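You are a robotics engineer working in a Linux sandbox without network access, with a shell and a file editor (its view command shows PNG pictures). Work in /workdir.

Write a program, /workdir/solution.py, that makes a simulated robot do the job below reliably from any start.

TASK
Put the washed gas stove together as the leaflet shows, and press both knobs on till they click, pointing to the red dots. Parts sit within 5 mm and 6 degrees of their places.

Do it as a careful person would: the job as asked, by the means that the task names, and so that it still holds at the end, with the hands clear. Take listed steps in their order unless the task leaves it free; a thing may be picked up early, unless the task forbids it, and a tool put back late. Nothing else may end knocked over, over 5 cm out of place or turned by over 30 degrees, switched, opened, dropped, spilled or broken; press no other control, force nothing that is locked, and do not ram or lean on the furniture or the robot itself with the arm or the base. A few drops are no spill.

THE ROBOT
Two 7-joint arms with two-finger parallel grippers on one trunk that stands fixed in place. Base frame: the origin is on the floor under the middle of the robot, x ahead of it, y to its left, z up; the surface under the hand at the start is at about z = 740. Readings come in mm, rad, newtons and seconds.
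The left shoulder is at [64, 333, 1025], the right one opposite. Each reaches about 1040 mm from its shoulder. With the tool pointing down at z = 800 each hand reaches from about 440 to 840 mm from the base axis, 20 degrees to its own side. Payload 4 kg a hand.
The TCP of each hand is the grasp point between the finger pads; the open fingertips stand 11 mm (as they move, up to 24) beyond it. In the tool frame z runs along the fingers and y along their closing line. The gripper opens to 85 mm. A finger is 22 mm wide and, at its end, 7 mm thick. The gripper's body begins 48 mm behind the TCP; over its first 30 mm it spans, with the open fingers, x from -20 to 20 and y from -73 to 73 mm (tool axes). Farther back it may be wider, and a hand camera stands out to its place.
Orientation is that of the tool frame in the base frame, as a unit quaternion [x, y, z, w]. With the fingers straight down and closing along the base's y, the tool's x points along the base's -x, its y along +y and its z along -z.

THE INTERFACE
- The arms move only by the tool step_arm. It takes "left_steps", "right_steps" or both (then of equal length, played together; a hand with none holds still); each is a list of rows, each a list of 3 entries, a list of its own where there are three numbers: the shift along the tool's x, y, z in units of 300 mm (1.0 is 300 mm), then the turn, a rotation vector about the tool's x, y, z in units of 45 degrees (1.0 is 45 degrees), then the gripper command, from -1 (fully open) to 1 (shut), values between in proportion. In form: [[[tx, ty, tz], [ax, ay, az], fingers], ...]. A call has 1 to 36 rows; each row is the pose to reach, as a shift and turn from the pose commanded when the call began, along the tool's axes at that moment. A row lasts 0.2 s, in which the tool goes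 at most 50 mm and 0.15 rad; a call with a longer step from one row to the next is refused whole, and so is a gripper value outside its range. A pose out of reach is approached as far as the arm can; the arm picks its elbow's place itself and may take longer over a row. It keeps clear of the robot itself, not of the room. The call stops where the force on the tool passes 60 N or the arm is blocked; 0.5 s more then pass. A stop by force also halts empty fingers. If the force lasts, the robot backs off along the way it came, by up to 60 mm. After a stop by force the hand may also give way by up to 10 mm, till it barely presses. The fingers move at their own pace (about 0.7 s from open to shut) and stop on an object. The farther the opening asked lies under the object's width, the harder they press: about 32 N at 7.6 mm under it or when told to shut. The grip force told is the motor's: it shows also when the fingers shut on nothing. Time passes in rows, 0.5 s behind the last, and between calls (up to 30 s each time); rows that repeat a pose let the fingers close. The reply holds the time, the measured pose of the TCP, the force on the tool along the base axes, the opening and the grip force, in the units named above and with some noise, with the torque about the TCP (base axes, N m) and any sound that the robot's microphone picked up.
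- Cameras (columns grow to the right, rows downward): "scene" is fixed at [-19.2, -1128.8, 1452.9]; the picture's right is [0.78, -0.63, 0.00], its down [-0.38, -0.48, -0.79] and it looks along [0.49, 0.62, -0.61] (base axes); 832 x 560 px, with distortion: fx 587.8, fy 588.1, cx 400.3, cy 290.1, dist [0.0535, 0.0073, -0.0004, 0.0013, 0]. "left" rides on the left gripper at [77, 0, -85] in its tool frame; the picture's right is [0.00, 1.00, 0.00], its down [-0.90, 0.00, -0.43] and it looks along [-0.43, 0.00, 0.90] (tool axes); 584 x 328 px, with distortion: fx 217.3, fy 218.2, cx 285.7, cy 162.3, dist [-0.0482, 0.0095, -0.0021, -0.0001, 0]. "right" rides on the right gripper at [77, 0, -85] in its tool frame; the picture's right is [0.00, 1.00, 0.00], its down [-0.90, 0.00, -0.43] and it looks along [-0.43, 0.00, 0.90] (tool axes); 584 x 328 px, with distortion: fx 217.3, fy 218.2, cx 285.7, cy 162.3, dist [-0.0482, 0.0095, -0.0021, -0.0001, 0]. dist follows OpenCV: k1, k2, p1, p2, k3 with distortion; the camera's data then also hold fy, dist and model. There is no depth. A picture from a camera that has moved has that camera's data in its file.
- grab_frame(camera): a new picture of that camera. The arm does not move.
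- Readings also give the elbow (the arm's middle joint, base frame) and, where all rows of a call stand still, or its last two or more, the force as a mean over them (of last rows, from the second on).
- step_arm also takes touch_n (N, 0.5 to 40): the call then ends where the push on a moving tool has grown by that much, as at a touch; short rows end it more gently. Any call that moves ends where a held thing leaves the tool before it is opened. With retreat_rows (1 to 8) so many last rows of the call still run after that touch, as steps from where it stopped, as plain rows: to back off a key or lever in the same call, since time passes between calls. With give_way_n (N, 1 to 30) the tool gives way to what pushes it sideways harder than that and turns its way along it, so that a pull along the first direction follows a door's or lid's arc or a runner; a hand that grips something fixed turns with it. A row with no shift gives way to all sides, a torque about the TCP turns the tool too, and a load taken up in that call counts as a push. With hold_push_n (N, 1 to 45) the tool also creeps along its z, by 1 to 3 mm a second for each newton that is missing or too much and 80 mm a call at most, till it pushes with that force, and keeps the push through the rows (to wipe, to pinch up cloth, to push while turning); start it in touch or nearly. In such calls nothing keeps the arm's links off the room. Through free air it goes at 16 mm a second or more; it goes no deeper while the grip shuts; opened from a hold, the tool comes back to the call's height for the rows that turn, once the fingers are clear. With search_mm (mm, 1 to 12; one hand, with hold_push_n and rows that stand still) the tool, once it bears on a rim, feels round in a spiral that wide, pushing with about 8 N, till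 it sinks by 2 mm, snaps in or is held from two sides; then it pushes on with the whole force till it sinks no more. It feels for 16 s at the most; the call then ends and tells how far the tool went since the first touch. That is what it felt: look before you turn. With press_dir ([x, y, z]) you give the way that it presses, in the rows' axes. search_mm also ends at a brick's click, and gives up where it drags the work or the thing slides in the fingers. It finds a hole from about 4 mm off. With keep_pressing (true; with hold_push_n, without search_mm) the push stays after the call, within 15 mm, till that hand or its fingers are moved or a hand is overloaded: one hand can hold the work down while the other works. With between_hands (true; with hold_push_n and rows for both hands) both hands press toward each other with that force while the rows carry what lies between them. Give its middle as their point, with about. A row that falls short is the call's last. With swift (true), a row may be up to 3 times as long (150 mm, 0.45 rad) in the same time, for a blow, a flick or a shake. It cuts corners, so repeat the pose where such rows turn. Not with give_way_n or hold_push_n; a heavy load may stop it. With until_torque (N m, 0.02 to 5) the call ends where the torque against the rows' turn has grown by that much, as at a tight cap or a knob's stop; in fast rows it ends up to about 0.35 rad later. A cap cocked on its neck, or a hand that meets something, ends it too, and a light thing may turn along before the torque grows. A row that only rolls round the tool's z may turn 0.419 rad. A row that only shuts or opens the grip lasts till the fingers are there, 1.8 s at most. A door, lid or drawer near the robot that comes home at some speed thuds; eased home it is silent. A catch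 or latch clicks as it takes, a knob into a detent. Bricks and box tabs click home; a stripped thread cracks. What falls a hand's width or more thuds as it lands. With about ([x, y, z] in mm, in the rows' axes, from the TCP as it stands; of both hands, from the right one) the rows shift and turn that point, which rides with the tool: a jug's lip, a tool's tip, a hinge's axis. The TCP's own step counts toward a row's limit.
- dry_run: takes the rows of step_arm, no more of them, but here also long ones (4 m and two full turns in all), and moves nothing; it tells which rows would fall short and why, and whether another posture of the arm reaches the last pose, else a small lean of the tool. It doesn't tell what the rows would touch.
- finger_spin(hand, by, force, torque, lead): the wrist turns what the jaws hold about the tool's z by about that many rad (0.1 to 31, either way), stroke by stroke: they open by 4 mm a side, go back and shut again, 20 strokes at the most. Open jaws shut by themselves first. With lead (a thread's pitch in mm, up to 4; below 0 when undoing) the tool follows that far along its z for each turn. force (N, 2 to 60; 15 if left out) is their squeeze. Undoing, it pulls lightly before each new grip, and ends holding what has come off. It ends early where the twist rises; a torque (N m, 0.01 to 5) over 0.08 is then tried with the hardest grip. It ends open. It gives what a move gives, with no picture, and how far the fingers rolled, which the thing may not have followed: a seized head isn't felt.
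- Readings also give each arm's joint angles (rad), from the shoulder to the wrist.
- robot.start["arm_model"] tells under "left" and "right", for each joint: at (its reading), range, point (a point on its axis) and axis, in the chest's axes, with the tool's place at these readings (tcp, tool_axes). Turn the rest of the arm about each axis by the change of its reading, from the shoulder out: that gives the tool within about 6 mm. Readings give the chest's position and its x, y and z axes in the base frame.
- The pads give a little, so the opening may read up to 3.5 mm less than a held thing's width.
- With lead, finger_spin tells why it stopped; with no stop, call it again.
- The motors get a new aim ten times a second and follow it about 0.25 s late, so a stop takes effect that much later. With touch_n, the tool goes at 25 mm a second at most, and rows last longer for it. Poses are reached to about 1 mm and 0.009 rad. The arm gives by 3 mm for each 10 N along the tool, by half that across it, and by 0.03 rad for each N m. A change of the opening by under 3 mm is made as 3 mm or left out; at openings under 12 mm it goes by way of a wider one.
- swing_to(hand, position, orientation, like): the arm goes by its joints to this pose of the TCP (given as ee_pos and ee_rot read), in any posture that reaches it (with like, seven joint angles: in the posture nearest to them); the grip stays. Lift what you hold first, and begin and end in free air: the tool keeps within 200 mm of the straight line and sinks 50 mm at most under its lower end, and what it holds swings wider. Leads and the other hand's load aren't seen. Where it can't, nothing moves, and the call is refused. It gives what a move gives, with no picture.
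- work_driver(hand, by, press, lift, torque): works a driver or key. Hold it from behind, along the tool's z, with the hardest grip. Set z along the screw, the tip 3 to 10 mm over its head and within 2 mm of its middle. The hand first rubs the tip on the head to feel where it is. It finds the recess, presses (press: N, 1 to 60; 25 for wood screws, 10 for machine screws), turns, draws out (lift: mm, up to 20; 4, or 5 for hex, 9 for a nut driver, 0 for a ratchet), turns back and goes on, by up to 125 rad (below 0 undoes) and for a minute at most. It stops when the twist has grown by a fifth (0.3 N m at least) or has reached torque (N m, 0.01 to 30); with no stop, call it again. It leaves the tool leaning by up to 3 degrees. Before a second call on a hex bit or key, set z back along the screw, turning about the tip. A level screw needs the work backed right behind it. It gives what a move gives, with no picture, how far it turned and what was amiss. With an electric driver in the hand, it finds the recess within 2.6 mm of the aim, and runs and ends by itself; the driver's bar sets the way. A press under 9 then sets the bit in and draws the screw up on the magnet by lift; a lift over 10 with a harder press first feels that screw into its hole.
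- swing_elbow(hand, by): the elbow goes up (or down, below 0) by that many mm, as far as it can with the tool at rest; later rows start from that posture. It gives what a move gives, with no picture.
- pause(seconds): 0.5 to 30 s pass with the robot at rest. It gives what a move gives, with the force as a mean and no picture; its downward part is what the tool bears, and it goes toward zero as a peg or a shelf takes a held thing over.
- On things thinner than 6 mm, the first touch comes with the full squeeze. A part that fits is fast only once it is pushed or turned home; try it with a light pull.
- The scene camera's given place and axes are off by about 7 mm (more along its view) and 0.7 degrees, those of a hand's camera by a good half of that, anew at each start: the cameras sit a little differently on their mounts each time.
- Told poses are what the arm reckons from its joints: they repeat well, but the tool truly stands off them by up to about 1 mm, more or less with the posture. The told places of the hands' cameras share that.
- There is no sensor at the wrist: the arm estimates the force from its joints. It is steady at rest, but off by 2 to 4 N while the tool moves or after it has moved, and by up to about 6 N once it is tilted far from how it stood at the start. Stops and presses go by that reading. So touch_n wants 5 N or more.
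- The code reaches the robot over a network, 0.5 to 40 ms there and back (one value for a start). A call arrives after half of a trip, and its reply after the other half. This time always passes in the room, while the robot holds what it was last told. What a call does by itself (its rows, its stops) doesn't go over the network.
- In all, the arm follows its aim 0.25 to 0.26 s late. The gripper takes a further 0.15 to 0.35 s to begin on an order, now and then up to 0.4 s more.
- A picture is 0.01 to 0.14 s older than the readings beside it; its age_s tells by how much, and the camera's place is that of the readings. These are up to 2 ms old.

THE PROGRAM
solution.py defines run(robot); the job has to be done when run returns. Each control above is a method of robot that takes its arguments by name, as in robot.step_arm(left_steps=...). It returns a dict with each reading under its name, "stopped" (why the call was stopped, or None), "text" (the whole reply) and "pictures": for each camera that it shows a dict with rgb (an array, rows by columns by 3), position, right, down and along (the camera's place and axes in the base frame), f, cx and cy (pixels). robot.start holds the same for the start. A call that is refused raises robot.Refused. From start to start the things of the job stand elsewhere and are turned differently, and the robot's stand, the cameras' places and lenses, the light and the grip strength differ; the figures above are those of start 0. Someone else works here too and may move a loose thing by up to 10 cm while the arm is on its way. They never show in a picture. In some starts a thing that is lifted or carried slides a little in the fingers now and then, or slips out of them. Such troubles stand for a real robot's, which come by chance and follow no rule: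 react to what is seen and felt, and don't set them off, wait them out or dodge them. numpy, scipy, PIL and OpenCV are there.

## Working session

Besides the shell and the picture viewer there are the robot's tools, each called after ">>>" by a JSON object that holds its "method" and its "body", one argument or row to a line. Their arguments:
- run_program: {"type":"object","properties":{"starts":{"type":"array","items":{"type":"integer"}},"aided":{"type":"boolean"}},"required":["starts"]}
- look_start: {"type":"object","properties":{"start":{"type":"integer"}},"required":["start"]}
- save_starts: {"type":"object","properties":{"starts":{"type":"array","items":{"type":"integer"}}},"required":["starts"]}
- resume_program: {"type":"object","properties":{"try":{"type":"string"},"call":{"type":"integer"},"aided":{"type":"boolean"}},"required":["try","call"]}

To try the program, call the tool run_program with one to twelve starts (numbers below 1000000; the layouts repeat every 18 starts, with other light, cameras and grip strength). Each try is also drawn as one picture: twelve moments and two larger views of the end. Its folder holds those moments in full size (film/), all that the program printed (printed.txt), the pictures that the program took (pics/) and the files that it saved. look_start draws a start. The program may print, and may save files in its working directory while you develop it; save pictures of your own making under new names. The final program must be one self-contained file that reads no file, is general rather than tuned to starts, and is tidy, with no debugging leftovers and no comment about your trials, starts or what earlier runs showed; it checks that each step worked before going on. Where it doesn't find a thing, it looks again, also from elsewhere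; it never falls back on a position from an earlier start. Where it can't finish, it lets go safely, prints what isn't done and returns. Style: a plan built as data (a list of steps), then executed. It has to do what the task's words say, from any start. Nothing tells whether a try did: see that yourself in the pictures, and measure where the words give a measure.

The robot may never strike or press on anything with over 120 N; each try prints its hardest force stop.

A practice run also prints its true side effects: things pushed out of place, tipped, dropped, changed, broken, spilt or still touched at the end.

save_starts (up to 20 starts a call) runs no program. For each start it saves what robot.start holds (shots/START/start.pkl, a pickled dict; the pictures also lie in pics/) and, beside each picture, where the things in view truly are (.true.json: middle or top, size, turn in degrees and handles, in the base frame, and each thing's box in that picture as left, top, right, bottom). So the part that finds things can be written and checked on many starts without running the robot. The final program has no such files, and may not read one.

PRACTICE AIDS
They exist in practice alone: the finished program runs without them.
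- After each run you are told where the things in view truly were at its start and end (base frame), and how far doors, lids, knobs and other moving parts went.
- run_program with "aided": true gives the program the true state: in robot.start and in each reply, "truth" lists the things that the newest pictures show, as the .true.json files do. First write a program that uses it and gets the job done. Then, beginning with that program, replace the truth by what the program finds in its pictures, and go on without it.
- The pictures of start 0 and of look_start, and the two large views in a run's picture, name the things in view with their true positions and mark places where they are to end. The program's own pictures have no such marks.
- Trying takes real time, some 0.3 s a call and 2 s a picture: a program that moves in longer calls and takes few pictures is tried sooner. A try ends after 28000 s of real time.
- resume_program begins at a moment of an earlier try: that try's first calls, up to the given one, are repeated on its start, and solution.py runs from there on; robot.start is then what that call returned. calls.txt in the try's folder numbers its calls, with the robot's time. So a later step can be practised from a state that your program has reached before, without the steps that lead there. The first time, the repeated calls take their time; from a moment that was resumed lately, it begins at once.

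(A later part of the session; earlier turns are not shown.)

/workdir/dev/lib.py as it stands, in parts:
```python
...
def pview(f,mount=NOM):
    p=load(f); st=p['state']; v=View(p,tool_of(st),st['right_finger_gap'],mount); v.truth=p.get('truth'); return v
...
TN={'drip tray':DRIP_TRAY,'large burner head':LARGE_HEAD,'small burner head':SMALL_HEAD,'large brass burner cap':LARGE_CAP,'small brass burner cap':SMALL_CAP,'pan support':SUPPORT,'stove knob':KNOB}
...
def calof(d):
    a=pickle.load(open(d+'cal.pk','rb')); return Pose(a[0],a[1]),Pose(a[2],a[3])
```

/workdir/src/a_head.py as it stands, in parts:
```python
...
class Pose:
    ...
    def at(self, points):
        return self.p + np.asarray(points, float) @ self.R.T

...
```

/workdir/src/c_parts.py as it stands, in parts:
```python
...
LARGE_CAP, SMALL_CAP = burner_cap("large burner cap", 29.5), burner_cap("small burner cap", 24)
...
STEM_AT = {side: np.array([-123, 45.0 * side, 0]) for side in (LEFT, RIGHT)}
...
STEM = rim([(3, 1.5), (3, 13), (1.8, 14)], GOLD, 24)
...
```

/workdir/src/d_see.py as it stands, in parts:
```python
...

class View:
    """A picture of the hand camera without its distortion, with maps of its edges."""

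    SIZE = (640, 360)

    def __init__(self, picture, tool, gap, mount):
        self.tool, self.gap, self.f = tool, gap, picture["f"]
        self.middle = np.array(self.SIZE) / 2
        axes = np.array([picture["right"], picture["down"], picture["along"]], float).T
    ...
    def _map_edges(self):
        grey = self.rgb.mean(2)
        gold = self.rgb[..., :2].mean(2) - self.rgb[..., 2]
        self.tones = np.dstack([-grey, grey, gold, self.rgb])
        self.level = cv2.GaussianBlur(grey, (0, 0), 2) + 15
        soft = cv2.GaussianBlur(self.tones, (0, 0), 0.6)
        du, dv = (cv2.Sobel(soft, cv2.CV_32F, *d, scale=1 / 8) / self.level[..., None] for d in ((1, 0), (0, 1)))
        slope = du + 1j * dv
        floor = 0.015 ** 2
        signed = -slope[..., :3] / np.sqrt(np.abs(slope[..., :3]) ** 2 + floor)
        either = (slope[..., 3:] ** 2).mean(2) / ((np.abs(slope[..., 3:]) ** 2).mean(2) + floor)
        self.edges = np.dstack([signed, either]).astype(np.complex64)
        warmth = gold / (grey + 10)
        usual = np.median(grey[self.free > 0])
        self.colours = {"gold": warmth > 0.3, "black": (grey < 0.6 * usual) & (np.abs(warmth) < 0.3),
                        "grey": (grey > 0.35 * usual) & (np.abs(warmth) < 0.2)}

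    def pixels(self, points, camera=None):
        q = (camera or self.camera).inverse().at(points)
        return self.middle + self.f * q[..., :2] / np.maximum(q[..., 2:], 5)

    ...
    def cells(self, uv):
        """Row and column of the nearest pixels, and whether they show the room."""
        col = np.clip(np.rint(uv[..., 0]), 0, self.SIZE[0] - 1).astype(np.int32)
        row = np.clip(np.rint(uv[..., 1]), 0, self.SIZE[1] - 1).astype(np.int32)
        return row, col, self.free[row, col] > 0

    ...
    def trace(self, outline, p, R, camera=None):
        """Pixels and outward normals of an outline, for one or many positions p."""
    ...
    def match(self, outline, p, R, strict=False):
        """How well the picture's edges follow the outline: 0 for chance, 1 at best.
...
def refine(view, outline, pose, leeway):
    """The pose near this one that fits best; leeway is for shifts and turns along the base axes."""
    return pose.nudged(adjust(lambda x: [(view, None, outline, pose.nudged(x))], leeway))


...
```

View /workdir/pics/a.png

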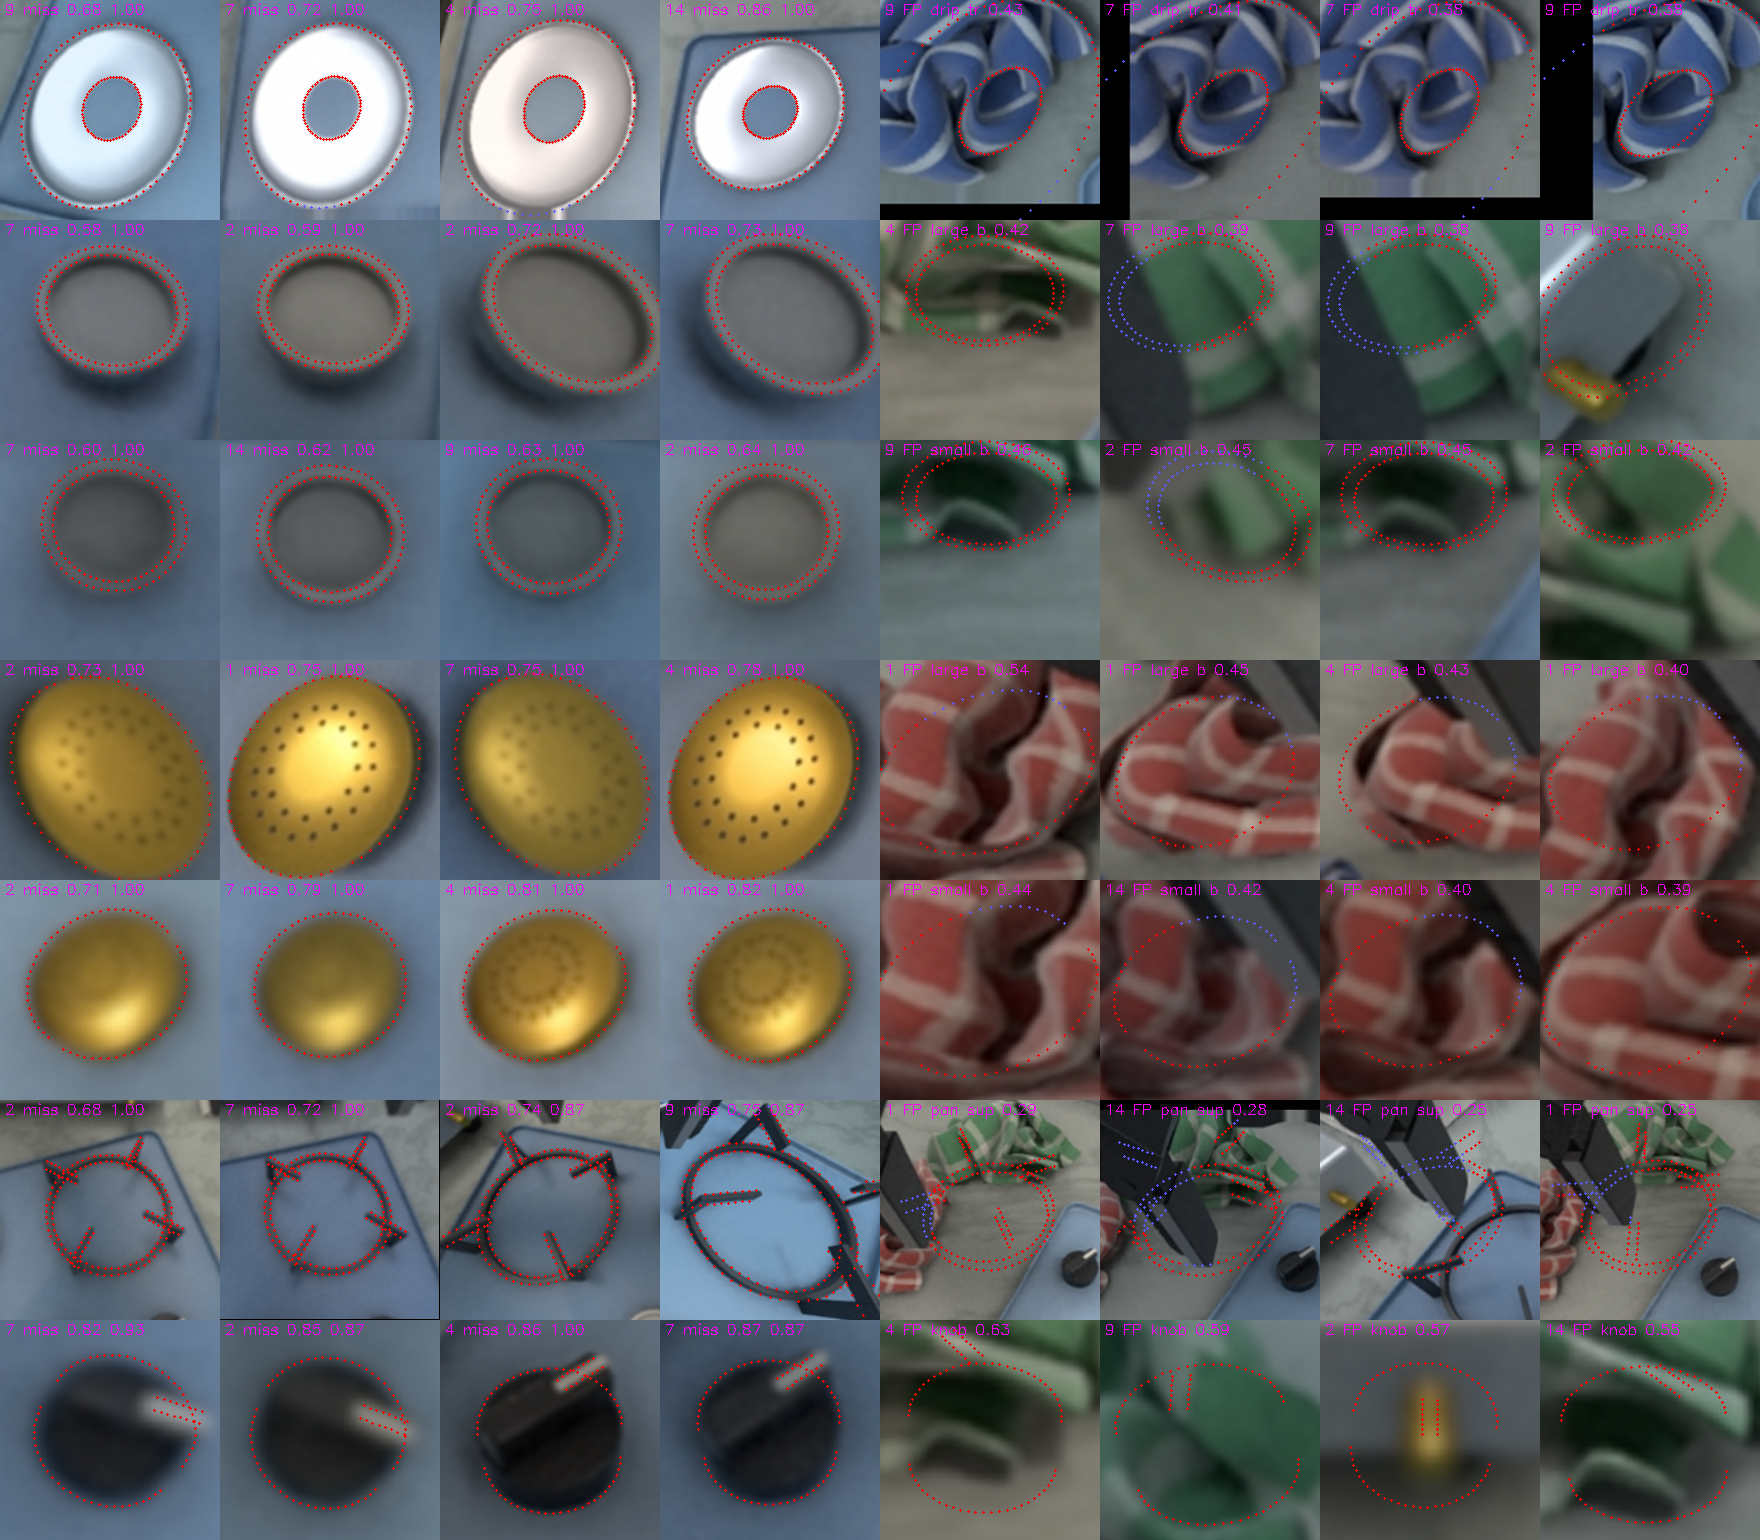

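```bash
cd /workdir; python - <<'E'
s=open('src/d_see.py').read()
old=s[s.index("        grey = self.rgb.mean(2)"):s.index("    def pixels(")]
new='''        red, green, blue = self.rgb.transpose(2, 0, 1)
        grey = (red + green + blue) / 3
        self.tones = np.dstack([-grey, grey, ALPHA * (red + green) / 2 - blue, self.rgb])
        self.level = cv2.GaussianBlur(grey, (0, 0), 2) + 15
        soft = cv2.GaussianBlur(self.tones, (0, 0), 0.6)
        du, dv = (cv2.Sobel(soft, cv2.CV_32F, *d, scale=1 / 8) / self.level[..., None] for d in ((1, 0), (0, 1)))
        slope = du + 1j * dv
        power = du ** 2 + dv ** 2 + 0.015 ** 2
        self.edges = np.dstack([-slope[..., :3] / np.sqrt(power[..., :3]),
                                (slope[..., 3:] ** 2).sum(2) / power[..., 3:].sum(2)])
        warmth, tint = ((red + green) / 2 - blue) / (grey + 10), np.abs(red - green) / (grey + 10)
        shade = grey / np.median(grey[self.free > 0])
        self.colours = {"gold": (warmth > 0.25) & (tint < 0.6 * warmth),
                        "black": (shade < 0.6) & (np.abs(warmth) < 0.35) & (tint < 0.25),
                        "grey": (shade > 0.3) & (np.abs(warmth) < 0.22) & (tint < 0.22)}

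'''
s=s.replace(old,new).replace("class View:","ALPHA = 0.3\n\n\nclass View:")
open('src/d_see.py','w').write(s)
E
cat > dev/t.py <<'E'
exec(open('/workdir/dev/lib.py').read())
for ALPHA in (0,0.3,0.6,1):
  E={LARGE_CAP:[],SMALL_CAP:[]}; R=[]
  for i in (1,2,4,7,9,14):
    d=f'runs/011_start{i}/'; S,m=calof(d)
    for f in sorted(glob.glob(d+'cap*A.pkl')+glob.glob(d+'head*.pkl')+glob.glob(d+'survey*.pkl')):
        v=pview(f,m)
        for t in v.truth:
            k=TN.get(t['name'])
            if k in E:
                p=np.array([*t['centre'][:2],744+S.p[2]-814.5])
                if v.cells(v.trace(k.body,p,np.eye(3))[0])[2].mean()<0.95: continue
                q=refine(v,k.body,Pose(p),(3,3,0,0,0,0)); u=(p-v.camera.p)*[1,1,0]; ang=np.linalg.norm(u)/(v.camera.p[2]-744); u/=np.linalg.norm(u)
                if ang>0.3: E[k].append(((q.p-p)@u,v.match(k.body,q.p,q.R,True)))
    for n in (1,3,4,5):
        w=pview(d+f'cal{n}.pkl',m)
        for sd in (1,-1):
            p=S.at(STEM_AT[sd]); u=(p-w.camera.p)*[1,1,0]; u/=np.linalg.norm(u); e=refine(w,STEM,Pose(p),(3,3,0,0,0,0)).p-p
            R.append((e@u,np.cross(u,e)[2]))
  print(ALPHA,[(len(e),np.mean(e,0),np.std(e,0)) for e in E.values()],'stem',np.mean(R,0),np.std(R,0))
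E
time python dev/t.py
```

```text
0 [(4, array([0.57, 0.96]), array([0.53, 0.01])), (6, array([0.05, 0.99]), array([0.47, 0.01]))] stem [ 0.02 -0.17] [0.29 0.21]
0.3 [(4, array([0.63, 0.98]), array([0.53, 0.01])), (6, array([0.16, 0.99]), array([0.47, 0.01]))] stem [-0.02 -0.2 ] [0.27 0.18]
0.6 [(4, array([0.68, 0.96]), array([0.35, 0.05])), (6, array([0.38, 0.98]), array([0.48, 0.02]))] stem [-0.06 -0.18] [0.26 0.2 ]
1 [(4, array([0.94, 0.83]), array([0.21, 0.06])), (6, array([1.17, 0.82]), array([0.4 , 0.07]))] stem [-0.07 -0.23] [0.29 0.28]
real	0m25.426s
user	0m25.986s
sys	0m1.076s
```

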